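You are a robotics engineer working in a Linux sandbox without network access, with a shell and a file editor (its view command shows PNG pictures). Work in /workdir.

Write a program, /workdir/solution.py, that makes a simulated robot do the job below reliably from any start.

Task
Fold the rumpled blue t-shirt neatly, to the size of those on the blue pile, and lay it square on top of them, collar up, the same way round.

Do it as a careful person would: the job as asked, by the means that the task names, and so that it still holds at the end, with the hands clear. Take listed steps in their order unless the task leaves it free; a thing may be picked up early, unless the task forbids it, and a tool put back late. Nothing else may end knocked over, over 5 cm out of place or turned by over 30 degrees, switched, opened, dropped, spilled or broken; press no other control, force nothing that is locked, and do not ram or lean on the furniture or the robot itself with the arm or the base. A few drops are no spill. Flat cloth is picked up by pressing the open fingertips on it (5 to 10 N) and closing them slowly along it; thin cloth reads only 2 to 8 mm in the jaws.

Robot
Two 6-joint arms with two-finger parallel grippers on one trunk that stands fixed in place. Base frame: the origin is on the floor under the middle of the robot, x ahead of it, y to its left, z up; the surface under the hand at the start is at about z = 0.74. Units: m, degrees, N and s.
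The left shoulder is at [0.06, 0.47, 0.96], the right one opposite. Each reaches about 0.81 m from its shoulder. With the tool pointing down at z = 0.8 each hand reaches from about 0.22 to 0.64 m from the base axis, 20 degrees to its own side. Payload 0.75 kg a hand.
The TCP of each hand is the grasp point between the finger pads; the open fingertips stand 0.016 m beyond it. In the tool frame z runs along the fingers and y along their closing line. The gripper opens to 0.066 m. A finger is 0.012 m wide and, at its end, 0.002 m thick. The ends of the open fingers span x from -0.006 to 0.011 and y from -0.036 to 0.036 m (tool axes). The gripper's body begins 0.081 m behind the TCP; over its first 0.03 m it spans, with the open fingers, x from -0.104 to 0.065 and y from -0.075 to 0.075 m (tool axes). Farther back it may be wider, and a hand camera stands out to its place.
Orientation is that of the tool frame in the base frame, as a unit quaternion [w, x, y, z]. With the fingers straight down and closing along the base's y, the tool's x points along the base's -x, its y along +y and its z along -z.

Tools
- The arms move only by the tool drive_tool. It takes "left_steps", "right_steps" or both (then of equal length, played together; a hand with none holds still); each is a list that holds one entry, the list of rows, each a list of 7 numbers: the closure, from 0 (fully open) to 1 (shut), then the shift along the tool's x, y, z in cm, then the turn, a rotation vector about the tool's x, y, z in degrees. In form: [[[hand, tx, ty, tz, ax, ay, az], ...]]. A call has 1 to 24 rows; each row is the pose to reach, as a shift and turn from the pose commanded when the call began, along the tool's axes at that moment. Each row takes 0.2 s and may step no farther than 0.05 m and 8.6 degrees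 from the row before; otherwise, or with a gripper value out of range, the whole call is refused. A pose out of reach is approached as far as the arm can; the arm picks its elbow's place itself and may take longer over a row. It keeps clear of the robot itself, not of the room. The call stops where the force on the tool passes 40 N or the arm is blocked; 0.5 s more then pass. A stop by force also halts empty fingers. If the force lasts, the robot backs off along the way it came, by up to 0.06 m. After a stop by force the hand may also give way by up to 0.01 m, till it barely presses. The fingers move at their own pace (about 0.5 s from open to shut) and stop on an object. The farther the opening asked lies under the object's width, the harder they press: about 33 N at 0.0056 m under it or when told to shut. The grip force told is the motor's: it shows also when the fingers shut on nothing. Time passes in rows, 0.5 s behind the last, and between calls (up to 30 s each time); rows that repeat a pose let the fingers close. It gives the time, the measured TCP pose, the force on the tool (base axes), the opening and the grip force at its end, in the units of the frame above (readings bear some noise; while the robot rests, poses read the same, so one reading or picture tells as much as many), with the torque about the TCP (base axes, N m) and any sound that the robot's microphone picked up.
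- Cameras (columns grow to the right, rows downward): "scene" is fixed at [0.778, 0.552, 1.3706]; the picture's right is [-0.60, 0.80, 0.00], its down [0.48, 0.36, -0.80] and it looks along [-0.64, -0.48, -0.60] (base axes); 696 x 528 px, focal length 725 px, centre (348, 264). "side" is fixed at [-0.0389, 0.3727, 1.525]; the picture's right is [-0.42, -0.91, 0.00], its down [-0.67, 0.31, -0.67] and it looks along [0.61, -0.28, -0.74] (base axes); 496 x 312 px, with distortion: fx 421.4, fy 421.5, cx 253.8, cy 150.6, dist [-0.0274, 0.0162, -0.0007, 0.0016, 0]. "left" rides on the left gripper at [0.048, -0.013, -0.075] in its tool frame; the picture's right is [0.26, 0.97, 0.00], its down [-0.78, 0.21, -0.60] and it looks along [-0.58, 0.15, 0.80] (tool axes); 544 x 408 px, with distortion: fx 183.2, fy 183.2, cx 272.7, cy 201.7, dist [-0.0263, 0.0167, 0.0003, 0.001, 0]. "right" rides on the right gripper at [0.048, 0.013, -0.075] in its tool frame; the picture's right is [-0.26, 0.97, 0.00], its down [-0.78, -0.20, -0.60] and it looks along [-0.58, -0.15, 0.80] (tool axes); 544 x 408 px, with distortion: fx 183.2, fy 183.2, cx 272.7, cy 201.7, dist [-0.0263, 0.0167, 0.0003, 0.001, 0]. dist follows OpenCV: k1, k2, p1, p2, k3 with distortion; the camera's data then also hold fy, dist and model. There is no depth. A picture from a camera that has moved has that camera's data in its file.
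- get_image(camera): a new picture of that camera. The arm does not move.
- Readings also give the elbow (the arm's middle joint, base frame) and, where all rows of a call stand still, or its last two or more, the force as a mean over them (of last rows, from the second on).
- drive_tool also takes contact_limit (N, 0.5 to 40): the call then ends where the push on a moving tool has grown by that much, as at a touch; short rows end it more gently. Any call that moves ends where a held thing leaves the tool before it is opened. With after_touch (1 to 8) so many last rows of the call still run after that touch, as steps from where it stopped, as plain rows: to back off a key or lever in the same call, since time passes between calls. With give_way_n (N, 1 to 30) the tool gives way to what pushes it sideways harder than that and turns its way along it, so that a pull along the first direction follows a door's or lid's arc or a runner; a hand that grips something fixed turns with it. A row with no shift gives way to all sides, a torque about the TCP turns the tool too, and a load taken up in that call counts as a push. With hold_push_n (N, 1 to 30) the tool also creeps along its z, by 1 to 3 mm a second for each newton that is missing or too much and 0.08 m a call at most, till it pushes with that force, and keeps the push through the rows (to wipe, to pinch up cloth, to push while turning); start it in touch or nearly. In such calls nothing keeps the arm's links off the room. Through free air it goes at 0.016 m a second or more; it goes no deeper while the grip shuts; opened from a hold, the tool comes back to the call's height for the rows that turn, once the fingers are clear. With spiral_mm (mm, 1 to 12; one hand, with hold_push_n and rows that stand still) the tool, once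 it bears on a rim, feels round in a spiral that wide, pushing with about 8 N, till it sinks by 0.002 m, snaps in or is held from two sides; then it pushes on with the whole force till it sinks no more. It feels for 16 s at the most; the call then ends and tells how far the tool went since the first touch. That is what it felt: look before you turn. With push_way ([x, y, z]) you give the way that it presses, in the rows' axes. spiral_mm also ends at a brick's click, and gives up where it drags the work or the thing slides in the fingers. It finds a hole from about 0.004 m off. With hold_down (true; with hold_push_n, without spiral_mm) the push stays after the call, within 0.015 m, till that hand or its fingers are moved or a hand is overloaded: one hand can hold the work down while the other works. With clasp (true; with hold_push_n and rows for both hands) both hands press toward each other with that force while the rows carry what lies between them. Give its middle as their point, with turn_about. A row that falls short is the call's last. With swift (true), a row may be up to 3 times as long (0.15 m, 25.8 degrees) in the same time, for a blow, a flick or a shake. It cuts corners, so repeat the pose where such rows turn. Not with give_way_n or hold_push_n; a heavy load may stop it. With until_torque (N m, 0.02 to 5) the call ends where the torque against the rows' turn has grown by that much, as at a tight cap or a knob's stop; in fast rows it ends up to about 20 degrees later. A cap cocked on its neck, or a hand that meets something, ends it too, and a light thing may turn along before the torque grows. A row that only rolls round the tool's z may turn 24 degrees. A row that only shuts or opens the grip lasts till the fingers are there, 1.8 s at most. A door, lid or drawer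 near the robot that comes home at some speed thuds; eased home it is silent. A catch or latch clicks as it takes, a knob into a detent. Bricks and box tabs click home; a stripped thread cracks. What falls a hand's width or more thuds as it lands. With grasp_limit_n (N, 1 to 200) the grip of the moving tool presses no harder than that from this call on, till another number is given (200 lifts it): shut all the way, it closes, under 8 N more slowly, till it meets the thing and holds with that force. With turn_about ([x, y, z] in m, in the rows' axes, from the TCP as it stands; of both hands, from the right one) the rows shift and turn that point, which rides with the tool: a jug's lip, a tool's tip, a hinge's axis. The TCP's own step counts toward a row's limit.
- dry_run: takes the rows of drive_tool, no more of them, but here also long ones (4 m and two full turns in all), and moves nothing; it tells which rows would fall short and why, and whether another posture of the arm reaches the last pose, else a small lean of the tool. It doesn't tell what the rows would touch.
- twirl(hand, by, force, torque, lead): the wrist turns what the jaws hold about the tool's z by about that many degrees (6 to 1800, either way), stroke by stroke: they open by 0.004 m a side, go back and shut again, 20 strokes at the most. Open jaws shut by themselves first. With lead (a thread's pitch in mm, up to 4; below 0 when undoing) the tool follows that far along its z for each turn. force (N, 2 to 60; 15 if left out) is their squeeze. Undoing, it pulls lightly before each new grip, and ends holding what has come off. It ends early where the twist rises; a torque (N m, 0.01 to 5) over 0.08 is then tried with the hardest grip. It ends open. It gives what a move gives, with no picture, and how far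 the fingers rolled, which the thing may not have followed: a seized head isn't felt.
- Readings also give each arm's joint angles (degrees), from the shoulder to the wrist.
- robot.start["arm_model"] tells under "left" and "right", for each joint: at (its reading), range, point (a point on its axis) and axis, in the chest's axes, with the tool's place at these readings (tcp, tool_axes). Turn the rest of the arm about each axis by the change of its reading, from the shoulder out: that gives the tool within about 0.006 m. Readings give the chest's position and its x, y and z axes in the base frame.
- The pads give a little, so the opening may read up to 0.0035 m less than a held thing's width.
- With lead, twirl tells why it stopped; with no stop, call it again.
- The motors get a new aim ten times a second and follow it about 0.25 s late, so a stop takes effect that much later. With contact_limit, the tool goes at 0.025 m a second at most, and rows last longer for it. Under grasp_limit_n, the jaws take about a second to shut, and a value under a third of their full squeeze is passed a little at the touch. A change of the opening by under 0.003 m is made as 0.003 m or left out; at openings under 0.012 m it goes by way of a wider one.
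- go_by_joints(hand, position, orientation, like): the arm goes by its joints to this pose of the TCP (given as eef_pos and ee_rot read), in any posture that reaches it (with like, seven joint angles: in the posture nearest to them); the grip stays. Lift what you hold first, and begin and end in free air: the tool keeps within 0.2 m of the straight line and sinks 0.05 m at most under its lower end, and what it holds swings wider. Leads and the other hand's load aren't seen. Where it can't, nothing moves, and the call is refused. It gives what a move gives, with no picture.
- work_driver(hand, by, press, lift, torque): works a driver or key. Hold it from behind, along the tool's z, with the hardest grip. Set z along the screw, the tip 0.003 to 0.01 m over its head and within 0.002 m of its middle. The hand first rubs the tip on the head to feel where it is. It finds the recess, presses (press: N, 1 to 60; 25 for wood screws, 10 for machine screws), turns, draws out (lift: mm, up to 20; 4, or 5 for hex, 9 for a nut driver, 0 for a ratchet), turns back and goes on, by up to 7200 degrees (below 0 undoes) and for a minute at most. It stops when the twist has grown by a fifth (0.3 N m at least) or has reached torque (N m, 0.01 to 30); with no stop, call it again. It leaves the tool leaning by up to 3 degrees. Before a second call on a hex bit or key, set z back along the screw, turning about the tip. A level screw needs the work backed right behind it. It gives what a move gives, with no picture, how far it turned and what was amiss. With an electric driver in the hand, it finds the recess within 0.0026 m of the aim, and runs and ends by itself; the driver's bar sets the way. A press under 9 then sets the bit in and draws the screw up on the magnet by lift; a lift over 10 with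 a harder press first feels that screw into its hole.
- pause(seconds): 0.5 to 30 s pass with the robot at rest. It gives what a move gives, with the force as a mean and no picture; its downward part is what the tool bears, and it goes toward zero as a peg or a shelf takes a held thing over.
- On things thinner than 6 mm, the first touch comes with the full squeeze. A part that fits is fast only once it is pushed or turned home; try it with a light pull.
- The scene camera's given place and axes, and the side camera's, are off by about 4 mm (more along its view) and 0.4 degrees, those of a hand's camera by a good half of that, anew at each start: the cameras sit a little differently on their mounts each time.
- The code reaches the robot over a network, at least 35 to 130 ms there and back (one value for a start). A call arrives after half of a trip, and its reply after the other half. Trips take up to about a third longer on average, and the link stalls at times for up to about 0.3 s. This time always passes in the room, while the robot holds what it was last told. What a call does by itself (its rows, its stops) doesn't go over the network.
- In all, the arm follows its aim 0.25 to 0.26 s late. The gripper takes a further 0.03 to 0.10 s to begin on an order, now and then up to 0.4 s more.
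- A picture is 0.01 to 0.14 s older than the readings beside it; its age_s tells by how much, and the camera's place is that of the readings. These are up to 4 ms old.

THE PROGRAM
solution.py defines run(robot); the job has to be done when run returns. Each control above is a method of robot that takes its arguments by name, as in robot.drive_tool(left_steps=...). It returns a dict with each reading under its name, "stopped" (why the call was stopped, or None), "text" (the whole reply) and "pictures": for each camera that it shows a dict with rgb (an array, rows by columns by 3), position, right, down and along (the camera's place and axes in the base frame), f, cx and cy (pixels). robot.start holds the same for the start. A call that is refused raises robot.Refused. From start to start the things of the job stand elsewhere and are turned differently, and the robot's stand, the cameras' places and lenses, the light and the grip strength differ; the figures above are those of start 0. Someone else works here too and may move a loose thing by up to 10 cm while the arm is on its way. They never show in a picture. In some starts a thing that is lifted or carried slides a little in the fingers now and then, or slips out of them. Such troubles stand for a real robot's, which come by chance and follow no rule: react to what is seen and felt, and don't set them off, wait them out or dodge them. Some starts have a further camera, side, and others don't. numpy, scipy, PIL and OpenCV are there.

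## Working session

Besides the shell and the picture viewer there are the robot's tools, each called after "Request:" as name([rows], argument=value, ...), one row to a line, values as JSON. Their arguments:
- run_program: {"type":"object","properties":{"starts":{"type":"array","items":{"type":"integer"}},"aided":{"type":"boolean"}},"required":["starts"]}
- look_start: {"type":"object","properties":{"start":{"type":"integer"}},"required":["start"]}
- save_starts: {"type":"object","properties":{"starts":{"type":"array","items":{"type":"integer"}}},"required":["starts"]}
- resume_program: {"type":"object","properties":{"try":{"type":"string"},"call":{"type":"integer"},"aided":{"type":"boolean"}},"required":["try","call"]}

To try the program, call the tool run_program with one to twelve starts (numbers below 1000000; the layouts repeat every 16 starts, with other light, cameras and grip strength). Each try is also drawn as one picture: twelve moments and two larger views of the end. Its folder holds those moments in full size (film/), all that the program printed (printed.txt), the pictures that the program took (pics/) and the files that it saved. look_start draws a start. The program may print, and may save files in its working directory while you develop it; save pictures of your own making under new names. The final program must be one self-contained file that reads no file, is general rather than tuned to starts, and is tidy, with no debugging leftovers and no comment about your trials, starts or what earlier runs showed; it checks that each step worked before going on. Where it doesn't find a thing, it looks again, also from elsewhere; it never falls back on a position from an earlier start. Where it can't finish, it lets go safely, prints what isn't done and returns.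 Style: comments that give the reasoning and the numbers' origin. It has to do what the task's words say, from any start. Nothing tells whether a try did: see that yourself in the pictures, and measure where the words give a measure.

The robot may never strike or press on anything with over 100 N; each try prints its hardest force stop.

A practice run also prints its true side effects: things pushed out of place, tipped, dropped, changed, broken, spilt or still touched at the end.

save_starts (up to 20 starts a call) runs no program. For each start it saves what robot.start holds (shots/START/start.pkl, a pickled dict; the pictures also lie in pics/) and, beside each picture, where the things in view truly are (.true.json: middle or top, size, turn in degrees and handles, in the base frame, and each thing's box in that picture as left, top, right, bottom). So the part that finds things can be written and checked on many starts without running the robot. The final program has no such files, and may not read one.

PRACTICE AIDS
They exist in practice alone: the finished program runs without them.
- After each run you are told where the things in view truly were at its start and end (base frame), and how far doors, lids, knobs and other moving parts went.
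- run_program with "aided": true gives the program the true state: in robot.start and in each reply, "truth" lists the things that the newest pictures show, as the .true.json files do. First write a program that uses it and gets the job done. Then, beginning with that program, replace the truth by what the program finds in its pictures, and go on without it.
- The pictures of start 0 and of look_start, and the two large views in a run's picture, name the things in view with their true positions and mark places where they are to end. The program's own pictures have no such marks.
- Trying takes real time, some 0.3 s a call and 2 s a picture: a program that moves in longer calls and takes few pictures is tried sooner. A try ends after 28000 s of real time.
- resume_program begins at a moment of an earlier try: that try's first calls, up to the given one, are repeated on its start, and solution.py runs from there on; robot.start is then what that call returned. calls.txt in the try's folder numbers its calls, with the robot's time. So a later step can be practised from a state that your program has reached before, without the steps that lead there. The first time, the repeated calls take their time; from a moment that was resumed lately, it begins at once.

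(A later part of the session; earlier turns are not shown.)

```bash
cd /workdir; cat dev/feat.py dev/push.py dev/push2.py
```

```text
def grid():
    return np.meshgrid(GRID_X, GRID_Y, indexing='ij')


def find_pile(views, table):
    mask = mosaic(views[1::2], 0.768) * on_table(table) > 0.5
    printed = mosaic(views[1::2], 0.768, 'yellow') > 0.5
    return Oblong(max(patches(mask), key=lambda p: (p & printed).sum()), 0)


def find_shirt(views, table, pile, z):
    x, y = grid()
    clear = x * pile.left[0] + y * pile.left[1] > pile.axis + pile.width / 2 + 0.012
    return patches((mosaic(views, z) * on_table(table) > 0.5) & clear)[0]


def rumpled_marks(mask):
    rim = outline(mask)
    along = np.linalg.eigh(np.cov(cells(mask).T))[1][:, 1]
    along *= np.sign(along[1])
    far = np.array([along[1], -along[0]])
    slope = border(rim, along, far, (rim @ along).min() + 0.05, (rim @ along).max() - 0.05)[0]
    yaw = heading(far) - np.degrees(np.arctan(slope)) - 2.2
    return yaw, extreme(rim, unit(yaw + 32)), extreme(rim, unit(yaw - 123)), extreme(rim, unit(yaw - 43))


class Spread:
    """The shirt face down, far flap folded: u runs away from the robot, v from the hem to the neck."""

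    def __init__(self, mask):
        self.rim = rim = outline(mask)
        self.yaw = 0
        for _ in range(3):
            u, v = unit(self.yaw), unit(self.yaw - 90)
            foot = (rim @ v).min()
            side = border(rim, v, -u, foot + 0.04, foot + 0.33)
            near = -np.polyval(side, foot)
            hem = border(rim, u, -v, near + 0.02, near + 0.24)
            self.corner = near * u - np.polyval(hem, near) * v
            self.neck = extreme(rim[(rim - self.corner) @ u < 0.25], unit(self.yaw - 100))
            self.yaw = heading(self.neck - self.corner) + 90 - np.degrees(np.arctan2(0.172, 0.666))
        self.u, self.v = unit(self.yaw), unit(self.yaw - 90)
        self.origin = self.corner + 0.25 * self.u
        self.own = (rim - self.origin) @ np.array([self.u, self.v]).T
        self.far = border(rim - self.origin, self.v, self.u, 0.04, 0.58)

    def at(self, u, v):
        return self.origin + u * self.u + v * self.v

    def top(self, u):
        return self.own[np.abs(self.own[:, 0] - u) < 0.004, 1].max()


HALF = np.array([0.183, 0.143])
GYRATION = 0.121


def spin(vectors, degrees):
    c, s = np.cos(np.radians(degrees)), np.sin(np.radians(degrees))
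    return np.stack([c * vectors[..., 0] - s * vectors[..., 1], s * vectors[..., 0] + c * vectors[..., 1]], -1)


def slide(centre, angle, spot, normal, length):
    """Pose of the pile after a push at `spot` along `normal` (its own axes) has moved its middle by `length`."""
    turned = np.degrees(length * (spot[..., 0] * normal[..., 1] - spot[..., 1] * normal[..., 0]) / GYRATION ** 2)
    chord = length * np.sinc(turned / 360)
    return centre + spin(normal, angle + turned / 2) * chord[..., None], angle + turned


def plan_pushes(centre, angle, goal, goal_angle, table, left_limit):
    faces = [((s, -side * HALF[1]), (0, side)) for side in (1, -1) for s in np.linspace(-0.13, 0.10, 9)]
    faces += [((-end * HALF[0], s), (end, 0)) for end in (1, -1) for s in np.linspace(-0.09, 0.09, 7)]
    lengths = np.r_[0, np.arange(0.01, 0.15, 0.01)]
    spot, normal = (np.repeat(np.array(part, float), len(lengths), 0) for part in zip(*faces))
    length = np.tile(lengths, len(faces))
    corners = np.array([[0.15, 0.137], [0.15, -0.137], [-0.177, 0.137], [-0.177, -0.137]])
    centres, angles, costs, plans = np.array([centre]), np.array([angle]), np.zeros(1), np.zeros((1, 0), int)
    for _ in range(3):
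        total = costs[:, None] + 0.05 * length + 0.007 * (length > 0)
        for share in (0, 0.5, 1):
            c, a = slide(centres[:, None], angles[:, None], spot, normal, share * length)
            tip = c + spin(spot - 0.02 * normal, a)
            over = [np.linalg.norm(tip - SH['right'][:2], axis=-1) - 0.655, 0.285 - tip[..., 0], tip[..., 1] + 0.03 - left_limit]
            if share:
                rim = c[..., None, :] + spin(corners, a[..., None])
                over += [rim[..., 1].max(-1) - left_limit, 0.225 - rim[..., 0].min(-1), table[1, -1] - 0.05 - rim[..., 1].min(-1)]
            total = total + np.maximum(over, 0).sum(0) * (length > 0)
        miss = np.hypot(np.linalg.norm(c - goal, axis=-1), 0.12 * np.radians(a - goal_angle))
        rank = np.where((length > 0) | (np.arange(len(length)) == 0), total + miss, 9)
        i, j = np.unravel_index(np.argsort(rank, axis=None)[:400], rank.shape)
        centres, angles, costs, plans = c[i, j], a[i, j], total[i, j], np.c_[plans[i], j]
    return [(spot[i], normal[i], length[i]) for i in plans[0] if length[i]]


def push(b, centre, angle, spot, normal, length):
    way = heading(normal)
    flip = 180 * round((azim('right', centre + spin(spot, angle)) - angle - way - 0.5 * (slide(centre, angle, spot, normal, length)[1] - angle)) / 180)

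    def pose(share, back, z):
        c, a = slide(centre, angle, spot, normal, share * length)
        tip = [*(c + spin(spot - back * normal, a)), z]
        lean = 15 * np.clip((tip[0] - 0.28) / 0.06, 0, 1) if unit(a + way)[0] > 0.3 else 15
        return tip, fit('right', tip, ori(a + way + flip, lean, a + way), 4), 0
    b.move(name='push over', step=[0.045, 0.045, 0.02], right=[([*b.cmd['right'][0][:2], max(0.9, b.cmd['right'][0][2])], None, 0), pose(0, 0.035, 0.88), pose(0, 0.035, 0.765)])
    off = b.pose('right')[0][2] - 0.765
    z = 0.75 - np.clip(off, -0.01, 0.015)
    b.move(name='push', step=0.015, turn=5, right=[pose(0, 0.035, z)] + [pose(share, 0.008, z) for share in np.linspace(0, 1, 7)])
    b.move(name='push off', step=0.03, right=[pose(1, 0.035, 0.76), pose(1, 0.04, 0.88)])
    return slide(centre, angle, spot, normal, length)


def see_pile(b, table, guess, left_limit, z=0.768):
    views = b.look(hands=('right',))
    if 'MOCK' in globals():
        return Oblong(fake(guess[0], guess[1], 0.275, 0.354), guess[1])
    calibrate(views, table)
    mask = (mosaic(views, z) * on_table(table, 0.04) > 0.5) & (grid()[1] < left_limit)
    printed = mosaic(views, z, 'yellow') > 0.5
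    return Oblong(max(patches(mask), key=lambda p: (p & printed).sum()), guess[1])


def move_pile(b, table, pile, goal, goal_angle, left_limit, tolerance, z=0.768):
    for _ in range(5):
        miss = np.linalg.norm(pile.centre - goal), abs(pile.angle - goal_angle)
        say('pile at', pile.centre, round(pile.angle, 1), 'size', round(pile.width, 3), round(pile.length, 3), 'goal', goal, goal_angle)
        pushes = plan_pushes(pile.centre, pile.angle, goal, goal_angle, table, left_limit)
        if (miss[0] < tolerance[0] and miss[1] < tolerance[1]) or not pushes:
            break
        guess = push(b, pile.centre, pile.angle, *pushes[0])
        say('pushed', pushes, 'expect', guess)
        pile = see_pile(b, table, guess, left_limit + 0.02, z)
    return pile


class Pile:
    def __init__(self, centre, angle, shape):
        self.centre, self.angle, self.shape = np.array(centre), angle, shape
        self.up, self.left = unit(angle), unit(angle + 90)

    def at(self, up, left):
        return self.centre + up * self.up + left * self.left


def first_pile(found):
    return Pile(found.centre, found.angle, spin(found.points[::4] - found.centre, -found.angle))


def match_pile(mask, guess):
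    edge = mask ^ ndimage.binary_erosion(mask)
    apart = np.minimum(ndimage.distance_transform_edt(~edge) * CELL, 0.012)
    centre, angle = guess.centre, guess.angle
    for reach, swing, n in ((0.1, 20, 29), (0.008, 2, 9)):
        steps = np.linspace(-1, 1, n)
        shifts = np.stack(np.meshgrid(steps, steps), -1).reshape(-1, 1, 2) * reach
        best = []
        for a in angle + swing * steps:
            index = (centre + shifts + spin(guess.shape, a) - [GRID_X[0], GRID_Y[0]]) / CELL
            cost = ndimage.map_coordinates(apart, np.moveaxis(index, -1, 0), order=1, cval=0.012).mean(1)
            best.append((cost.min(), a, centre + shifts[np.argmin(cost), 0]))
        cost, angle, centre = min(best, key=lambda t: t[0])
    say('   match', round(cost * 1000, 1))
    return Pile(centre, angle, guess.shape)


def see_pile(b, table, guess, z=0.768):
    views = b.look(hands=('right',))
    if 'MOCK' in globals():
        return guess
    calibrate(views, table)
    return match_pile(ndimage.binary_fill_holes(ndimage.binary_opening(mosaic(views, z) * on_table(table, 0.04) > 0.5, iterations=2)), guess)


def move_pile(b, table, pile, goal, goal_angle, left_limit, tolerance, z=0.768):
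    for _ in range(6):
        miss = np.linalg.norm(pile.centre - goal), abs(pile.angle - goal_angle)
        say('pile at', pile.centre, round(pile.angle, 1), 'goal', goal, goal_angle)
        pushes = plan_pushes(pile.centre, pile.angle, goal, goal_angle, table, left_limit)
        if (miss[0] < tolerance[0] and miss[1] < tolerance[1]) or not pushes:
            break
        guess = push(b, pile.centre, pile.angle, *pushes[0])
        say('pushed', pushes[0], 'expect', guess)
        pile = see_pile(b, table, Pile(*guess, pile.shape), z)
    return pile
```

View /workdir/start0/pics/000_scene.png

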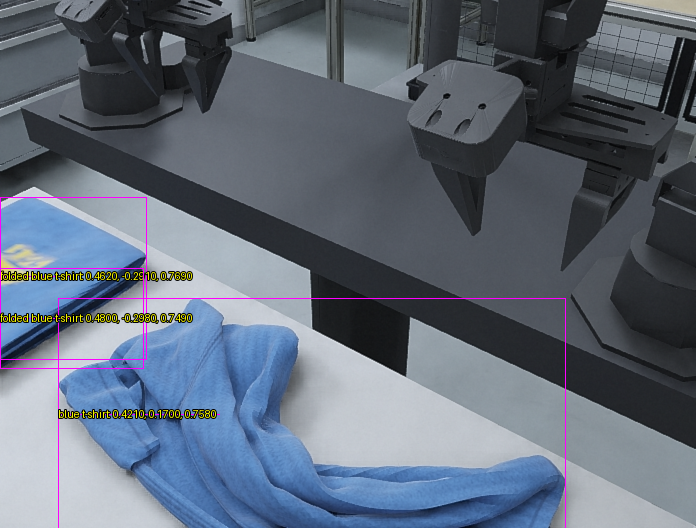

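```bash
cd /workdir; ls runs | tail -30; cat dev/mos.py dev/laid.py dev/last.py dev/seq.py dev/mock.py dev/pz.py; cat runs/013_start100/dbg.txt | head -250
```

```text
011_start0
011_start11
011_start14
011_start15
011_start2
011_start3
011_start4
011_start5
011_start6
011_start7
011_start8
011_start9
012_start0
012_start11
012_start14
012_start15
012_start2
012_start3
012_start4
012_start5
012_start6
012_start7
012_start8
012_start9
013_start100
013_start106
013_start108
013_start109
013_start112
013_start97
exec(open('/workdir/dev/ev.py').read().split("if __name__")[0])
# mos.py run lookindex[,..] cols scale x0 x1 y0 y1 z
run=sys.argv[1]; ks=[int(k) for k in sys.argv[2].split(',')]; cols=int(sys.argv[3]); sc=float(sys.argv[4]); x0,x1,y0,y1,z=map(float,sys.argv[5:10]); ims=[]
ds=sorted([d for r in run.split(',') for d in glob.glob(f'/workdir/runs/{r}*')],key=lambda d:(d.split('/')[-1][:3],int(''.join(c for c in d.split('start')[-1].split('_')[0] if c.isdigit()))))
if os.environ.get('S'): ds=[d for d in ds if d.split('start')[-1] in os.environ['S'].split(',')]
GRID_X=np.arange(x0,x1,CELL/sc); GRID_Y=np.arange(y0,y1,CELL/sc); CELL=CELL/sc
for d in ds:
    L=looks(d); table={}; calibrate(views_of(L[0]),table)
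    for k in ks:
        if k>=len(L): continue
        V=views_of(L[k]); calibrate(V,table); im=show(mosaic(V,z,'rgb')*1.1)
        for t in (L[k][1][2].get('truth',[]) if len(L[k])>1 else []):
            for q in t.get('own_corners',[])+([t['neck']] if 'neck' in t else []): cv2.circle(im,px(q),2,(255,0,0),-1)
        cv2.putText(im,d.split('/')[-1].replace('_start',' s')+f' L{k}',(3,16),0,0.5,(255,0,0),1); ims.append(im)
sheet(ims,cols,os.environ.get('O','/workdir/dev/v.png'))
exec(open('/workdir/dev/ev.py').read().split("if __name__")[0]); exec(open('/workdir/dev/shape.py').read())
import re
# laid.py run cols : the look after the lay, in the pile's frame
run=sys.argv[1]; cols=int(sys.argv[2]); ims=[]
ds=sorted(glob.glob(f'/workdir/runs/{run}*'),key=lambda d:int(''.join(c for c in d.split('start')[-1].split('_')[0] if c.isdigit())))
if os.environ.get('S'): ds=[d for d in ds if d.split('start')[-1] in os.environ['S'].split(',')]
for d in ds:
    t=open(d+'/dbg.txt').read(); m=re.search(r'laid on \[ *(\S+) +(\S+) *\] (\S+)\n\[(\d+)',t)
    if not m: continue
    cx,cy,a=map(float,m.groups()[:3]); n=int(m.group(4))
    lg=pickle.load(open(d+'/log.pkl','rb')); L=looks(d); table={}; calibrate(views_of(L[0]),table)
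    tt=[e[2]['t'] for e in lg if e[0]==n][0]
    g=[g for g in L if g and g[0][2]['t']>=tt][0]
    V=[v for v,(c,f,r) in zip(views_of(g),[x for x in g if x[0] in('left','right')]) if c=='right']; calibrate(V,table)
    s=0.001; U,W=np.meshgrid(np.arange(0.26,-0.26,-s),np.arange(0.22,-0.22,-s),indexing='ij'); e=unit(a); l=unit(a+90)
    pts=np.stack([cx+U*e[0]+W*l[0],cy+U*e[1]+W*l[1],np.full_like(U,float(os.environ.get('Z',0.79)))],-1)
    tot=0;wt=1e-9
    for v in V:
        way=pts-v.pose()[0]; w=((v.sample(~v.hidden,pts)>0.99)*(way[...,2]**2/np.sum(way**2,-1))**8)[...,None]; tot=tot+w*v.sample(v.rgb,pts); wt=wt+w
    im=np.clip(tot/wt*1.1,0,255).astype(np.uint8).copy()
    cv2.rectangle(im,(220-137,260-177),(220+137,260+177),(255,0,0),1)
    cv2.putText(im,d.split('/')[-1].replace('_start',' s'),(3,16),0,0.5,(255,0,0),1); ims.append(im)
sheet(ims,cols,os.environ.get('O','/workdir/dev/v.png'))
exec(open('/workdir/dev/ev.py').read().split("if __name__")[0])
# last.py run cols scale x0 x1 y0 y1 z [k=-1]
run=sys.argv[1]; cols=int(sys.argv[2]); sc=float(sys.argv[3]); x0,x1,y0,y1,z=map(float,sys.argv[4:9]); ims=[]; k=int(sys.argv[9]) if len(sys.argv)>9 else -1
ds=sorted(glob.glob(f'/workdir/runs/{run}*'),key=lambda d:int(''.join(c for c in d.split('start')[-1].split('_')[0] if c.isdigit())))
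if os.environ.get('S'): ds=[d for d in ds if d.split('start')[-1] in os.environ['S'].split(',')]
GRID_X=np.arange(x0,x1,CELL/sc); GRID_Y=np.arange(y0,y1,CELL/sc); CELL=CELL/sc
for d in ds:
    L=looks(d); table={}; calibrate(views_of(L[0]),table)
    V=views_of(L[k]); calibrate(V,table); im=show(mosaic(V,z,'rgb')*1.1)
    cv2.putText(im,d.split('/')[-1].replace('_start',' s'),(3,16),0,0.5,(255,0,0),1); ims.append(im)
sheet(ims,cols,os.environ.get('O','/workdir/dev/v.png'))
import sys,glob,cv2,numpy as np,os
# seq.py run starts width cams from to  (call-number range)
run=sys.argv[1]; w=int(sys.argv[3]); cams=sys.argv[4].split(','); lo,hi=int(sys.argv[5]),int(sys.argv[6]); rows=[]
for s in sys.argv[2].split(','):
    d=glob.glob(f'/workdir/runs/{run}*start{s}')[0]; ims=[]
    for f in sorted(glob.glob(d+'/pics/*.png')):
        n,c=os.path.basename(f)[:-4].split('_')[:2]
        if c in cams and lo<=int(n)<=hi:
            h=w*3//4; a=cv2.imread(f); k=min(w/a.shape[1],h/a.shape[0]); a=cv2.resize(a,None,fx=k,fy=k,interpolation=cv2.INTER_AREA if k<1 else cv2.INTER_CUBIC)
            im=np.zeros((h,w,3),np.uint8); im[:a.shape[0],:a.shape[1]]=a[:h,:w]; cv2.putText(im,f's{s} {n} {c}',(3,16),0,0.5,(0,0,255),1); ims.append(im)
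    rows.append(ims)
cols=int(os.environ.get('C',max(map(len,rows))))
out=[]
for r in rows:
    while len(r)%cols or not r: r.append(np.zeros((w*3//4,w,3),np.uint8))
    out+=[np.hstack(r[i:i+cols]) for i in range(0,len(r),cols)]
cv2.imwrite(os.environ.get('O','/workdir/dev/v.png'),np.vstack(out))
import sys,pickle,json,os,numpy as np
from scipy.spatial.transform import Rotation as Rot
class Refused(Exception): pass
class M:
    Refused=Refused
    def __init__(s,n):
        s.start=pickle.load(open(f'/workdir/shots/{n}/start.pkl','rb')); s.st={k:v for k,v in s.start.items() if k!='pictures'}
        s.truth=[x for c in ('left','right','scene') for x in json.load(open(f'/workdir/shots/{n}/pics/000_{c}.true.json'))['things']]
        s.start['truth']=s.truth; s.t=0
    def rep(s): return dict(s.st,t=round(s.t,1),stopped=None,text='',truth=s.truth)
    def drive_tool(s,**k):
        for h in('left','right'):
            if h+'_steps' not in k: continue
            rows=np.array(k[h+'_steps'][0]); assert len(rows)<=24
            q=s.st[h+'_ee_rot']; R=Rot.from_quat([*q[1:],q[0]]); f=3 if k.get('swift') else 1
            d=np.diff(np.vstack([np.zeros(3),rows[:,1:4]]),axis=0); assert np.linalg.norm(d,axis=1).max()<=5*f,('step',h,np.linalg.norm(d,axis=1).max())
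            rs=Rot.from_rotvec(np.radians(np.vstack([np.zeros(3),rows[:,4:]]))); assert np.degrees((rs[:-1].inv()*rs[1:]).magnitude()).max()<=8.6*f,('turn',h)
            s.st[h+'_eef_pos']=list(np.array(s.st[h+'_eef_pos'])+R.apply(rows[-1,1:4]/100)); q=(R*rs[-1]).as_quat(); s.st[h+'_ee_rot']=[q[3],*q[:3]]
            s.st[h+'_gripper_width']=max(0.003,0.066*(1-rows[-1,0])); n=len(rows)
        s.t+=0.2*n+0.6; return s.rep()
    def go_by_joints(s,hand,position,orientation,**k):
        s.st[hand+'_eef_pos']=position; s.st[hand+'_ee_rot']=orientation; s.t+=2; return s.rep()
    def pause(s,seconds): s.t+=seconds; return s.rep()
    def get_image(s,camera):
        if camera not in s.start['pictures']: raise Refused()
        return dict(s.rep(),pictures={camera:s.start['pictures'][camera]})
EV={}
exec(open('/workdir/dev/ev.py').read().split("if __name__")[0],EV); exec(open('/workdir/dev/shape.py').read(),EV)
def mockdata(L):
    table={}; out=[]
    for g in EV['looks'](f'/workdir/runs/005_start{L}')[:2]:
        V=EV['views_of'](g); EV['calibrate'](V,table); out.append(V)
    return table,out
def fake(c,a,w,l):
    x,y=np.meshgrid(EV['GRID_X'],EV['GRID_Y'],indexing='ij'); d=np.stack([x-c[0],y-c[1]],-1); u=d@EV['unit'](a); v=d@EV['unit'](a+90)
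    return (np.abs(v)<w/2)&(u>-l/2)&(u<l/2-0.4*np.maximum(np.abs(v)-0.075,0))
os.makedirs('/tmp/mock',exist_ok=True); os.chdir('/tmp/mock')
for n in sys.argv[1:] or [0]:
    if os.path.exists('dbg.txt'): os.remove('dbg.txt')
    g={'MOCK':mockdata,'fake':fake}; exec(compile(open('/workdir/solution.py').read(),'solution.py','exec'),g); m=M(n); g['run'](m)
    print(n,'t',round(m.t,1)); print(''.join(l for l in open('dbg.txt') if '!!' in l),end='')
import sys,glob,pickle,numpy as np
from scipy.spatial.transform import Rotation as Rot
def tip(r,h):
    q=r[h+'_ee_rot']; R=Rot.from_quat([q[1],q[2],q[3],q[0]]).as_matrix(); return np.array(r[h+'_eef_pos'])+0.016*R[:,2]
for d in sorted(glob.glob(f'/workdir/runs/{sys.argv[1]}*'),key=lambda d:int(d.split('start')[-1])):
    L=pickle.load(open(d+'/log.pkl','rb')); o=[]
    for i,(n,name,r,c) in enumerate(L):
        if name=='shut':
            s=''
            for h in ('left','right'):
                p=tip(r,h)
                if p[2]<0.85: s+=f" {h[0]}{(p[2]-0.74)*1000:.0f}/{r[h+'_contact_force'][2]:.0f}N/{r[h+'_gripper_width']*1000:.1f}"
            o.append(s)
    print(d.split('/')[-1].ljust(12),' |'.join(o))
layout 4 {'along': 0.25, 'uL': 0.24, 'uR': 0.285, 'upper': 0.27, 'delta': 0.02, 'gap': 0.045, 'taut': 0.002, 'inside': 0.04, 'force': 6, 'slow': 8, 'lead': 0.045, 'path': 0, 'end': -0.132, 'psi': -68}
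[1 look t=1.6 real=3] 
    l [0.362 0.328 1.12 ] off [  2.  -2. -10.] F[-1. -0. -6.] w0.0 
    r [ 0.361 -0.137  1.087] off [  1.   3. -13.] F[ 0. -0. -6.] w0.0 
   pic 3 ('left', 'right') [[0.448, 0.454, 0.742], [0.477, 0.442, 0.742], [0.54, -0.109, 0.741], [0.593, -0.087, 0.761]] [0.417, 0.063, 0.741] 0.31 0.802 {}
[4 look t=3.1 real=8] 
    l [0.444 0.306 1.203] off [-6.  6.  3.] F[-10.   6. -12.] w0.0 
    r [ 0.445 -0.145  1.189] off [-5. -5.  9.] F[-12. -12. -13.] w0.0 
   pic 6 ('left', 'right') [[0.448, 0.454, 0.742], [0.477, 0.442, 0.742], [0.54, -0.109, 0.741], [0.593, -0.087, 0.761]] [0.417, 0.063, 0.741] 0.31 0.802 {}
table {(0, -1): np.float64(0.24261722702476626), (0, 1): np.float64(0.9362574216011978), (1, -1): np.float64(-0.5456174727741304), (1, 1): np.float64(0.6476109844605202)} pile [ 0.46017879 -0.33728052] 0.6116223546193215
   pinch {'left': ([0.475, 0.431, 0.74], 0), 'right': ([0.488, -0.103, 0.74], 0)}
[7 over t=6.7 real=18] 
    l [0.476 0.43  0.789] off [ 1. -1.  9.] F[ 3. -2.  4.] w0.0499 
    r [ 0.489 -0.102  0.796] off [ 1.  1. 16.] F[2. 2. 4.] w0.0499 
[8 down t=7.8 real=37] 
    l [0.476 0.431 0.745] off [ 2. -2.  9.] F[ 3. -0.  3.] w0.0499 
    r [ 0.489 -0.103  0.746] off [ 1.  1. 16.] F[3. 3. 3.] w0.0499 
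   pic 10 ('left', 'right') [[0.448, 0.454, 0.742], [0.477, 0.442, 0.742], [0.539, -0.109, 0.741], [0.593, -0.087, 0.761]] [0.417, 0.063, 0.741] 0.31 0.802 {}
[11 shut t=15.1 real=303] 
    l [0.478 0.426 0.743] off [ 4. -7.  6.] F[ 0. -4. 11.] w0.0078 
    r [ 0.489 -0.098  0.74 ] off [ 2.  6. 10.] F[-5. -3.  9.] w0.0064 
[12 move t=19.7 real=435] 
    l [0.21  0.584 1.344] off [-3.  4.  4.] F[ 3. -1. 13.] w0.0029 
    r [0.212 0.01  1.35 ] off [ -0.  10. -20.] F[ 0.  4. -6.] w0.0029 
neck 0.5526172270247662 xm 0.6824949798994366 zr 1.0652560090194045
[13 move t=24.3 real=570] 
    l [0.702 0.563 0.855] off [ -3. -12.   5.] F[-20.  -8.   0.] w0.0029 
    r [0.654 0.006 1.055] off [-13.   6. -10.] F[-17.  -8.  -5.] w0.0029 
[14 move t=25.7 real=611] 
    l [0.772 0.556 0.781] off [-3. -9.  6.] F[-13.  -5.   3.] w0.0029 
    r [0.667 0.005 0.947] off [-10.   5.  -3.] F[-18. -10.  -1.] w0.0029 
[15 release t=28.5 real=681] 
    l [0.759 0.583 0.837] off [ -6.  -2. -28.] F[13.  3. -4.] w0.0261 
    r [ 0.673 -0.003  0.948] off [-4. -3. -2.] F[-16. -12.  -1.] w0.0029 
[16 look t=31.7 real=750] 
    l [0.401 0.335 1.124] off [ 1.  5. -6.] F[ 0.  1. -7.] w0.0 
    r [ 0.674 -0.003  0.948] off [-4. -3. -2.] F[-12.  -9.   0.] w0.0029 
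   pic 17 ('left',) [[0.337, 0.545, 0.752], [0.793, 0.448, 0.742], [0.7, -0.026, 0.952], [0.213, 0.068, 0.715]] [0.551, -0.053, 0.742] 0.71 0.971 {}
[18 look t=33.7 real=774] 
    l [0.356 0.166 1.088] off [-4.  6.  8.] F[-8.  8. -8.] w0.0 
    r [ 0.674 -0.003  0.948] off [-4. -3. -2.] F[-11.  -7.  -0.] w0.0029 
   pic 19 ('left',) [[0.337, 0.545, 0.752], [0.793, 0.448, 0.742], [0.7, -0.026, 0.952], [0.213, 0.068, 0.715]] [0.551, -0.053, 0.742] 0.71 0.971 {}
   pic 20 ('scene',) [[0.337, 0.545, 0.752], [0.793, 0.448, 0.742], [0.701, -0.026, 0.952], [0.213, 0.068, 0.715]] [0.551, -0.053, 0.742] 0.71 0.971 {}
shoulder [ 0.334 -0.006] 0.0 u 0.24
   pinch {'left': ([0.334, -0.006, 0.74], 0)}
[21 over t=36.5 real=799] 
    l [ 0.336 -0.005  0.792] off [ 2.  1. 12.] F[ 2. -3.  4.] w0.0447 
    r [ 0.674 -0.003  0.948] off [-3. -3. -2.] F[-9. -6. -1.] w0.0029 
[22 down t=37.7 real=809] 
    l [ 0.335 -0.007  0.747] off [ 3.  1. 13.] F[ 3. -2.  3.] w0.0447 
    r [ 0.674 -0.003  0.948] off [-3. -3. -2.] F[-8. -6.  0.] w0.0029 
   pic 23 ('left',) [[0.337, 0.545, 0.752], [0.793, 0.448, 0.742], [0.701, -0.026, 0.952], [0.213, 0.068, 0.715]] [0.551, -0.053, 0.742] 0.71 0.971 {}
[24 shut t=45.0 real=906] 
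    l [ 0.335 -0.008  0.743] off [ 3. -0.  9.] F[-6. 11. 10.] w0.0032 
    r [ 0.675 -0.003  0.947] off [-3. -3. -3.] F[-5. -3.  0.] w0.0029 
[25 move t=50.5 real=1067] 
    l [0.491 0.427 1.388] off [-9.  2.  8.] F[ 1. -1.  7.] w0.0032 
    r [ 0.507 -0.098  1.363] off [  7.   2. -17.] F[11.  8.  8.] w0.0029 
[26 move t=52.2 real=1120] 
    l [0.581 0.426 1.381] off [-7.  1.  1.] F[-12.  -2. -16.] w0.0032 
    r [ 0.583 -0.103  1.377] off [-5. -3. -3.] F[-13.  -8. -12.] w0.0029 
   pic 27 ('scene',) [[0.638, 0.345, 0.791], [0.626, -0.096, 0.842], [0.565, -0.121, 1.348], [0.623, 0.471, 1.258]] [0.525, 0.205, 1.352] 0.16 1.403 {}
[28 move t=56.4 real=1226] 
    l [0.269 0.427 1.034] off [1. 2. 4.] F[ 8. -1.  3.] w0.0032 
    r [ 0.268 -0.104  1.038] off [ 1. -4.  8.] F[1. 0. 3.] w0.0026 
   pic 29 ('scene',) [[0.592, 0.381, 0.75], [0.579, -0.066, 0.742], [0.229, -0.114, 1.027], [0.3, 0.48, 0.91]] [0.218, 0.216, 0.981] 0.52 1.056 {}
[30 move t=60.1 real=1304] 
    l [0.566 0.422 0.77 ] off [-6. -3.  5.] F[-15.   0.   1.] w0.0032 
    r [ 0.568 -0.1    0.767] off [-5. -0.  2.] F[-17. -12.   2.] w0.0029 
half: fold 0.30261722702476623 hem 0.5976172270247662 upper 0.27 yc 0.185
[31 release t=63.0 real=1335] 
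    l [0.583 0.423 0.835] off [-10.  -2. -20.] F[-1. -1. -6.] w0.0261 
    r [ 0.586 -0.105  0.828] off [ -7.  -5. -27.] F[ 5.  3. -4.] w0.0267 
[32 move t=65.2 real=1340] 
    l [0.451 0.427 0.995] off [ 1.  2. -5.] F[12. -1.  2.] w0.0261 
    r [ 0.45  -0.104  0.98 ] off [ -0.  -4. -20.] F[-0. -1. -6.] w0.0267 
[33 look t=67.3 real=1343] 
    l [0.36  0.333 1.124] off [ 0.  3. -6.] F[-1.  2. -7.] w0.0 
    r [ 0.362 -0.142  1.09 ] off [  2.  -2. -10.] F[10. 11.  6.] w0.0 
   pic 35 ('left', 'right') [[0.591, 0.381, 0.75], [0.581, -0.065, 0.742], [0.558, -0.136, 0.761], [0.496, 0.502, 0.741]] [0.505, 0.209, 0.76] 0.47 0.786 {}
[36 look t=68.9 real=1347] 
    l [0.444 0.303 1.203] off [-6.  3.  3.] F[-11.   6. -13.] w0.0 
    r [ 0.442 -0.145  1.185] off [-8. -5.  5.] F[-11. -11. -14.] w0.0 
   pic 38 ('left', 'right') [[0.591, 0.381, 0.75], [0.581, -0.065, 0.742], [0.558, -0.136, 0.761], [0.496, 0.502, 0.741]] [0.505, 0.209, 0.76] 0.47 0.786 {}
pack -0.7 [ 0.306 -0.066] [0.312 0.427] width 0.492 length 0.284
   pinch {'left': ([0.336, 0.39, 0.74], 0), 'right': ([0.332, -0.03, 0.74], 0)}
[39 over t=72.6 real=1358] 
    l [0.338 0.385 0.787] off [ 2. -5.  7.] F[ 2. -1.  5.] w0.0449 
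    r [ 0.332 -0.029  0.79 ] off [ 0.  1. 10.] F[2. 3. 4.] w0.0449 
[40 down t=73.8 real=1375] 
    l [0.338 0.39  0.746] off [ 4. -5.  7.] F[ 3. -2.  5.] w0.0449 
    r [ 0.332 -0.029  0.746] off [ 1.  1. 10.] F[3. 3. 4.] w0.0449 
   pic 42 ('left', 'right') [[0.591, 0.381, 0.75], [0.581, -0.065, 0.742], [0.558, -0.136, 0.761], [0.496, 0.502, 0.741]] [0.505, 0.209, 0.76] 0.47 0.786 {}
[43 shut t=76.4 real=1446] stopped in row 6 (left hand): the held thing left the tool; the comman
    l [0.342 0.39  0.743] off [ 8. -6.  4.] F[2. 1. 4.] w0.0212 
    r [ 0.335 -0.028  0.742] off [4. 3. 6.] F[-1. -0.  4.] w0.0229 
[44 shut2 t=82.0 real=1654] 
    l [0.342 0.39  0.743] off [-0. -0. 14.] F[-2.  0.  4.] w0.0041 
    r [ 0.337 -0.028  0.743] off [ 1. -0. 15.] F[1. 1. 3.] w0.0052 
[45 move t=86.5 real=1797] 
    l [0.631 0.371 1.183] off [-19.  -1.  23.] F[-8. -1. -4.] w0.0038 
    r [ 0.635 -0.061  1.179] off [-15.  -9.  19.] F[-16.  -8.  -8.] w0.0046 
   pic 49 ('scene', 'side', 'left', 'right') [[0.625, 0.346, 0.881], [0.66, -0.07, 0.92], [0.668, -0.104, 0.94], [0.632, 0.418, 0.978]] [0.64, 0.188, 0.866] 0.11 1.204 {}
[50 move t=93.7 real=1982] 
    l [0.296 0.372 0.793] off [ 3. -0. 19.] F[2. 1. 5.] w0.0035 
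    r [ 0.296 -0.05   0.796] off [ 3.  2. 22.] F[2. 2. 4.] w0.0043 
[51 move t=94.5 real=2012] 
    l [0.29  0.372 0.776] off [ 5. -0. 18.] F[3. 0. 4.] w0.0035 
    r [ 0.289 -0.05   0.78 ] off [ 4.  2. 22.] F[2. 2. 4.] w0.0043 
[52 release t=96.8 real=2068] 
    l [0.277 0.377 0.852] off [-8.  5.  4.] F[ 0.  0. -6.] w0.0264 
    r [ 0.283 -0.061  0.845] off [-2. -9. -3.] F[-1. -1. -6.] w0.0264 
[53 look t=99.6 real=2084] 
    l [0.343 0.338 1.143] off [-17.   8.  13.] F[-7.  4. -8.] w0.0 
    r [ 0.352 -0.146  1.102] off [-8. -6.  2.] F[-1. -0. -6.] w0.0 
   pic 55 ('left', 'right') [[0.554, 0.354, 0.743], [0.511, -0.096, 0.742], [0.512, -0.116, 0.741], [0.419, 0.417, 0.741]] [0.576, 0.192, 0.742] 0.5 0.783 {}
[56 look t=101.2 real=2091] 
    l [0.447 0.301 1.197] off [-3.  1. -3.] F[-12.   7. -10.] w0.0 
    r [ 0.443 -0.147  1.188] off [-7. -7.  8.] F[-12. -10. -11.] w0.0 
   pic 58 ('left', 'right') [[0.554, 0.354, 0.743], [0.511, -0.096, 0.742], [0.512, -0.116, 0.741], [0.419, 0.417, 0.741]] [0.576, 0.192, 0.742] 0.5 0.783 {}
pack 0.6 [ 0.246 -0.099] [0.24  0.408] width 0.506 length 0.348
pile at [ 0.46017879 -0.33728052] 0.6 goal [ 0.46104689 -0.31      ] -68
[59 push over t=106.4 real=2102] 
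    l [0.448 0.3   1.199] off [-2. -0. -1.] F[-7.  4. -8.] w0.0 
    r [ 0.511 -0.151  0.779] off [10.  8. 14.] F[3. 2. 2.] w0.0661 
[60 push t=110.3 real=2113] 
    l [0.449 0.299 1.199] off [-1. -1. -1.] F[-6.  4. -5.] w0.0 
    r [ 0.53  -0.257  0.743] off [ 2. 33.  6.] F[11. 17.  1.] w0.0661 
[61 push off t=112.5 real=2118] 
    l [0.449 0.299 1.199] off [-1. -1. -1.] F[-6.  3. -5.] w0.0 
    r [ 0.537 -0.26   0.864] off [  1.  -0. -16.] F[-0. -0. -6.] w0.0661 
pushed (array([0.0425, 0.143 ]), array([ 0., -1.]), np.float64(0.09)) expect (array([ 0.44943962, -0.42637993]), np.float64(-14.357051686603269))
[62 look t=114.9 real=2123] 
    l [0.368 0.325 1.119] off [  8.  -5. -11.] F[10. -5.  6.] w0.0 
    r [ 0.363 -0.142  1.09 ] off [  3.  -2. -10.] F[ 0.  0. -6.] w0.0 
   pic 63 ('right',) [[0.554, 0.354, 0.743], [0.511, -0.096, 0.742], [0.512, -0.116, 0.741], [0.419, 0.417, 0.741]] [0.576, 0.192, 0.742] 0.5 0.783 {}
[64 look t=116.2 real=2127] 
    l [0.439 0.306 1.2  ] off [-11.   6.  -0.] F[-10.   6. -10.] w0.0 
    r [ 0.439 -0.145  1.19 ] off [-11.  -5.  10.] F[-10. -11. -11.] w0.0 
   pic 65 ('right',) [[0.554, 0.354, 0.743], [0.511, -0.096, 0.742], [0.512, -0.116, 0.741], [0.419, 0.417, 0.741]] [0.576, 0.192, 0.742] 0.5 0.783 {}
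   match 3.3
pile at [ 0.44943962 -0.39266564] -16.2 goal [ 0.46104689 -0.31      ] -68
[66 push over t=121.5 real=2136] 
    l [0.44  0.305 1.202] off [-10.   5.   2.] F[-6.  4. -5.] w0.0 
    r [ 0.309 -0.524  0.764] off [ 7. 11. -1.] F[ 2. -2.  4.] w0.0661 
[67 push t=125.4 real=2163] 
    l [0.441 0.305 1.202] off [-9.  5.  2.] F[-5.  4. -3.] w0.0 
    r [ 0.32  -0.324  0.755] off [2. 9. 4.] F[-6. -6.  6.] w0.0658 
[68 push off t=127.2 real=2171] 
    l [0.441 0.304 1.202] off [-9.  4.  2.] F[-4.  2. -3.] w0.0 
    r [ 0.288 -0.347  0.873] off [-4.  5. -7.] F[ 0.  1. -8.] w0.0661 
pushed (array([-0.10125, -0.143  ]), array([0., 1.]), np.float64(0.09)) expect (array([ 0.49901563, -0.31928926]), np.float64(-51.87485917136465))
[69 look t=129.5 real=2175] 
    l [0.36  0.329 1.122] off [ 0. -1. -8.] F[10. -6.  7.] w0.0 
    r [ 0.356 -0.145  1.108] off [-4. -5.  8.] F[-8. -8. -8.] w0.0 
   pic 70 ('right',) [[0.554, 0.354, 0.743], [0.511, -0.096, 0.742], [0.514, -0.108, 0.741], [0.419, 0.416, 0.741]] [0.576, 0.192, 0.742] 0.5 0.785 {}
[71 look t=131.1 real=2180] 
    l [0.44  0.306 1.2  ] off [-10.   6.  -0.] F[-11.   6. -12.] w0.0 
    r [ 0.447 -0.139  1.176] off [-3.  1. -4.] F[-4. -4. -2.] w0.0 
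   pic 72 ('right',) [[0.554, 0.354, 0.743], [0.511, -0.096, 0.742], [0.514, -0.108, 0.741], [0.419, 0.416, 0.741]] [0.576, 0.192, 0.742] 0.5 0.785 {}
   match 3.3
pile at [ 0.50101563 -0.31928926] -54.2 goal [ 0.46104689 -0.31      ] -68
[73 push over t=135.8 real=2189] 
    l [0.44  0.305 1.201] off [-10.   5.   1.] F[-8.  4. -8.] w0.0 
    r [ 0.661 -0.213  0.761] off [ 7. 13. -4.] F[-19. -10.   2.] w0.0658 
[74 push t=138.3 real=2210] 
    l [0.44  0.305 1.201] off [-10.   5.   1.] F[-7.  5. -6.] w0.0 
    r [ 0.618 -0.243  0.742] off [  9.  20. -12.] F[22. 11.  1.] w0.0658 
[75 push off t=140.3 real=2219] 
    l [0.441 0.305 1.201] off [-9.  5.  1.] F[-6.  3. -5.] w0.0 
    r [ 0.637 -0.236  0.846] off [  2.  10. -34.] F[ 4.  2. -5.] w0.0658 
pushed (array([0.01375, 0.143  ]), array([ 0., -1.]), np.float64(0.03)) expect (array([ 0.47643013, -0.33647919]), np.float64(-55.84627079765897))
[76 look t=142.9 real=2224] 
    l [0.36  0.331 1.122] off [-0.  1. -8.] F[10. -4.  8.] w0.0 
    r [ 0.364 -0.135  1.076] off [  4.   5. -24.] F[ 0.  0. -6.] w0.0 
   pic 77 ('right',) [[0.554, 0.354, 0.743], [0.511, -0.096, 0.742], [0.513, -0.11, 0.741], [0.419, 0.416, 0.741]] [0.576, 0.192, 0.742] 0.5 0.785 {}
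[78 look t=144.3 real=2228] 
    l [0.439 0.307 1.201] off [-11.   7.   1.] F[-10.   6. -12.] w0.0 
    r [ 0.441 -0.145  1.19 ] off [-9. -5. 10.] F[-12. -11. -13.] w0.0 
   pic 79 ('right',) [[0.554, 0.354, 0.743], [0.511, -0.096, 0.742], [0.513, -0.11, 0.741], [0.419, 0.416, 0.741]] [0.576, 0.192, 0.742] 0.5 0.785 {}
   match 3.4
pile at [ 0.49071585 -0.32533634] -55.3 goal [ 0.46104689 -0.31      ] -68
[80 push over t=149.0 real=2238] 
    l [0.44  0.306 1.202] off [-10.   6.   2.] F[-6.  4. -6.] w0.0 
    r [ 0.679 -0.274  0.775] off [ 1.  8. 10.] F[-19.  -7.   2.] w0.0661 
[81 push t=151.6 real=2261] 
    l [0.44  0.305 1.202] off [-10.   5.   2.] F[-5.  4. -5.] w0.0 
    r [ 0.645 -0.31   0.748] off [ 4. 15.  8.] F[9. 5. 3.] w0.0658 
[82 push off t=153.6 real=2265] 
    l [0.441 0.305 1.202] off [-9.  5.  2.] F[-4.  2. -4.] w0.0 
    r [ 0.664 -0.305  0.859] off [ -4.   4. -21.] F[-0. -1. -6.] w0.0661 
pushed (array([0.07125, 0.143  ]), array([ 0., -1.]), np.float64(0.02)) expect (array([ 0.47373675, -0.33589069]), np.float64(-60.92283563654581))
[83 look t=156.4 real=2270] 
    l [0.361 0.33  1.122] off [ 1. -0. -8.] F[10. -6.  7.] w0.0 
    r [ 0.361 -0.14   1.09 ] off [  1.   0. -10.] F[ 0.  0. -6.] w0.0 
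   pic 84 ('right',) [[0.554, 0.354, 0.743], [0.511, -0.096, 0.742], [0.513, -0.11, 0.741], [0.419, 0.416, 0.741]] [0.576, 0.192, 0.742] 0.5 0.785 {}
[85 look t=157.8 real=2275] 
    l [0.438 0.306 1.198] off [-12.   6.  -2.] F[-10.   5. -10.] w0.0 
    r [ 0.44  -0.145  1.191] off [-10.  -5.  11.] F[-10. -11. -13.] w0.0 
   pic 86 ('right',) [[0.554, 0.354, 0.743], [0.511, -0.096, 0.742], [0.513, -0.11, 0.741], [0.419, 0.416, 0.741]] [0.576, 0.192, 0.742] 0.5 0.785 {}
   match 3.5
pile at [ 0.47773675 -0.33274784] -59.9 goal [ 0.46104689 -0.31      ] -68
[87 push over t=163.1 real=2287] 
    l [0.44  0.306 1.2  ] off [-10.   6.  -0.] F[-7.  5. -6.] w0.0 
    r [ 0.538 -0.542  0.768] off [ 3. 10.  3.] F[ 3. -1.  4.] w0.0661 
[88 push t=165.7 real=2326] 
    l [0.44  0.305 1.2  ] off [-10.   5.   0.] F[-6.  4. -5.] w0.0 
    r [ 0.489 -0.503  0.744] off [ 5.  2. -3.] F[16. -8.  2.] w0.0658 
[89 push off t=167.7 real=2345] 
    l [0.44  0.305 1.2  ] off [-10.   5.   0.] F[-5.  3. -4.] w0.0 
    r [ 0.49  -0.525  0.861] off [ -6.  10. -19.] F[-1.  1. -6.] w0.0661 
pushed (array([ 0.183, -0.06 ]), array([-1.,  0.]), np.float64(0.03)) expect (array([ 0.46433343, -0.30592959]), np.float64(-66.96691753829762))
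[90 look t=170.7 real=2352] 
    l [0.359 0.331 1.122] off [-1.  1. -8.] F[10. -5.  7.] w0.0 
    r [ 0.354 -0.144  1.109] off [-6. -4.  9.] F[-8. -9. -8.] w0.0 
   pic 91 ('right',) [[0.554, 0.354, 0.743], [0.51, -0.082, 0.741], [0.515, -0.091, 0.741], [0.419, 0.416, 0.741]] [0.576, 0.192, 0.742] 0.5 0.788 {}
[92 look t=172.0 real=2356] 
    l [0.439 0.307 1.199] off [-11.   7.  -1.] F[ -9.   5. -10.] w0.0 
    r [ 0.444 -0.14   1.174] off [-6. -0. -6.] F[-11. -10. -10.] w0.0 
   pic 93 ('right',) [[0.554, 0.354, 0.743], [0.51, -0.082, 0.741], [0.515, -0.091, 0.741], [0.419, 0.416, 0.741]] [0.576, 0.192, 0.742] 0.5 0.788 {}
   match 3.5
pile at [ 0.45519058 -0.29164388] -65.1 goal [ 0.46104689 -0.31      ] -68
[94 look t=174.3 real=2363] 
    l [0.361 0.329 1.123] off [ 1. -1. -7.] F[ 9. -5.  6.] w0.0 
    r [ 0.367 -0.134  1.082] off [  7.   6. -18.] F[11. 12.  6.] w0.0 
   pic 96 ('left', 'right') [[0.554, 0.354, 0.743], [0.51, -0.082, 0.741], [0.515, -0.091, 0.741], [0.419, 0.416, 0.741]] [0.576, 0.192, 0.742] 0.5 0.788 {}
[97 look t=175.7 real=2368] 
    l [0.438 0.307 1.198] off [-12.   7.  -2.] F[-10.   6. -10.] w0.0 
    r [ 0.437 -0.147  1.184] off [-13.  -7.   4.] F[-10.  -9. -11.] w0.0 
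   pic 99 ('left', 'right') [[0.554, 0.354, 0.743], [0.51, -0.082, 0.741], [0.515, -0.091, 0.741], [0.419, 0.416, 0.741]] [0.576, 0.192, 0.742] 0.5 0.788 {}
pack 0.7 [ 0.246 -0.099] [0.24  0.409] width 0.508 length 0.349
   pinch {'right': ([0.516, 0.022, 0.74], 27)}
[100 over t=179.2 real=2376] 
    l [0.44  0.306 1.2  ] off [-10.   6.   0.] F[-8.  5. -9.] w0.0 
    r [0.519 0.026 0.792] off [ 3.  5. 12.] F[-7. -9.  2.] w0.0658 
[101 down t=180.4 real=2384] 
    l [0.44  0.306 1.2  ] off [-10.   6.   0.] F[-7.  4. -8.] w0.0 
    r [0.519 0.026 0.75 ] off [ 6.  9. 16.] F[3. 4. 3.] w0.0658 
   pic 102 ('right',) [[0.554, 0.354, 0.743], [0.51, -0.082, 0.741], [0.515, -0.091, 0.741], [0.419, 0.416, 0.741]] [0.576, 0.192, 0.742] 0.5 0.788 {}
[103 shut t=189.9 real=2575] 
    l [0.44  0.305 1.201] off [-10.   5.   1.] F[-3.  2. -3.] w0.0 
    r [0.52  0.031 0.743] off [ 7. 14.  9.] F[-7. -8. 10.] w0.0081 
   pic 104 ('right',) [[0.555, 0.353, 0.742], [0.51, -0.082, 0.741], [0.515, -0.091, 0.741], [0.419, 0.416, 0.741]] [0.579, 0.187, 0.742] 0.49 0.781 {}
   pinch {'left': ([0.252, 0.018, 0.74], 12)}
[105 over t=193.4 real=2657] 
    l [0.257 0.02  0.779] off [ 6.  1. -1.] F[-1.  3.  4.] w0.0449 
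    r [0.52  0.031 0.743] off [ 7. 15. 14.] F[-6. -7. 11.] w0.0081 
[106 down t=194.5 real=2677] 
    l [0.258 0.017 0.75 ] off [11. -0.  2.] F[0. 1. 4.] w0.0449 row 2 (row 2: the arm would meet the robot's body; short by 0.003 m and 0.0 degr
    r [0.521 0.031 0.743] off [ 7. 15. 14.] F[-6. -7. 11.] w0.0081 
```

```bash
cd /workdir; cat dev/ev.py; python dev/mos.py 013 2,3 4 1.4 0.22 0.72 -0.2 0.58 0.746; O=dev/v2.png python dev/laid.py 013 4
```

```text
import sys,glob,pickle,os,json,time
exec(open('/workdir/dev/see.py').read())
sys.path.insert(0,'/workdir/dev')
from geo import load
np.set_printoptions(precision=3,suppress=True,linewidth=200)
def looks(d):
    """groups of hand views taken at look poses"""
    lg=pickle.load(open(d+'/log.pkl','rb')); fs={c:sorted(glob.glob(f'{d}/pics/*_{c}.png'))[1:] for c in('left','right','side','scene')}
    out=[]; prev=None; cur=None
    for e in lg:
        if e[1].startswith('pic'):
            c=e[1][4:]; f=fs[c].pop(0)
            if cur is not None: cur.append((c,f,dict(prev,**e[2])))
        elif e[1].startswith('look'):
            if cur is None: cur=[]; out.append(cur)
        else: cur=None
        if 'left_eef_pos' in e[2]: prev=e[2]
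    return out
def views_of(g,fixed=False): return [View(load(f),r[c+'_eef_pos'] if c in('left','right') else None) for c,f,r in g if fixed or c in('left','right')]
def show(m): return np.clip(m,0,255).astype(np.uint8)[::-1,::-1].copy()
def px(p): return (int(round((GRID_Y[-1]-p[1])/CELL)),int(round((GRID_X[-1]-p[0])/CELL)))
def sheet(ims,cols,f='/workdir/dev/v.png'):
    ims=list(ims)
    while len(ims)%cols: ims.append(np.zeros_like(ims[0]))
    cv2.imwrite(f,np.vstack([np.hstack(ims[i:i+cols]) for i in range(0,len(ims),cols)])[:,:,::-1])
if __name__=='__main__':
  ims=[]
  for s in (0,2,3,4,5,6,7,8,9,11,14,15):
    L=looks(f'/workdir/runs/005_start{s}'); table={}
    for k,g in enumerate(L):
        t0=time.time(); V=views_of(g); calibrate(V,table)
        if k==0: print(s,{k:round(float(v),3) for k,v in sorted(table.items())},round(time.time()-t0,1))
        print('    ',[np.round(v.error,1).tolist() for v in V],[[(str(a)+'+-'[b<0],n,float(r)) for (a,b),(n,r) in v.edges.items()] for v in V] if k==0 else '')
        if k==min(1,len(L)-1):
            im=show(mosaic(V,0.745,'rgb'))
            for t in g[0][2]['truth']:
                for q in t.get('own_corners',[])+([t['neck']] if 'neck' in t else []): cv2.circle(im,px(q),2,(255,0,0),-1)
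            ims.append(im[30:420,40:680])
  sheet(ims,3)
```

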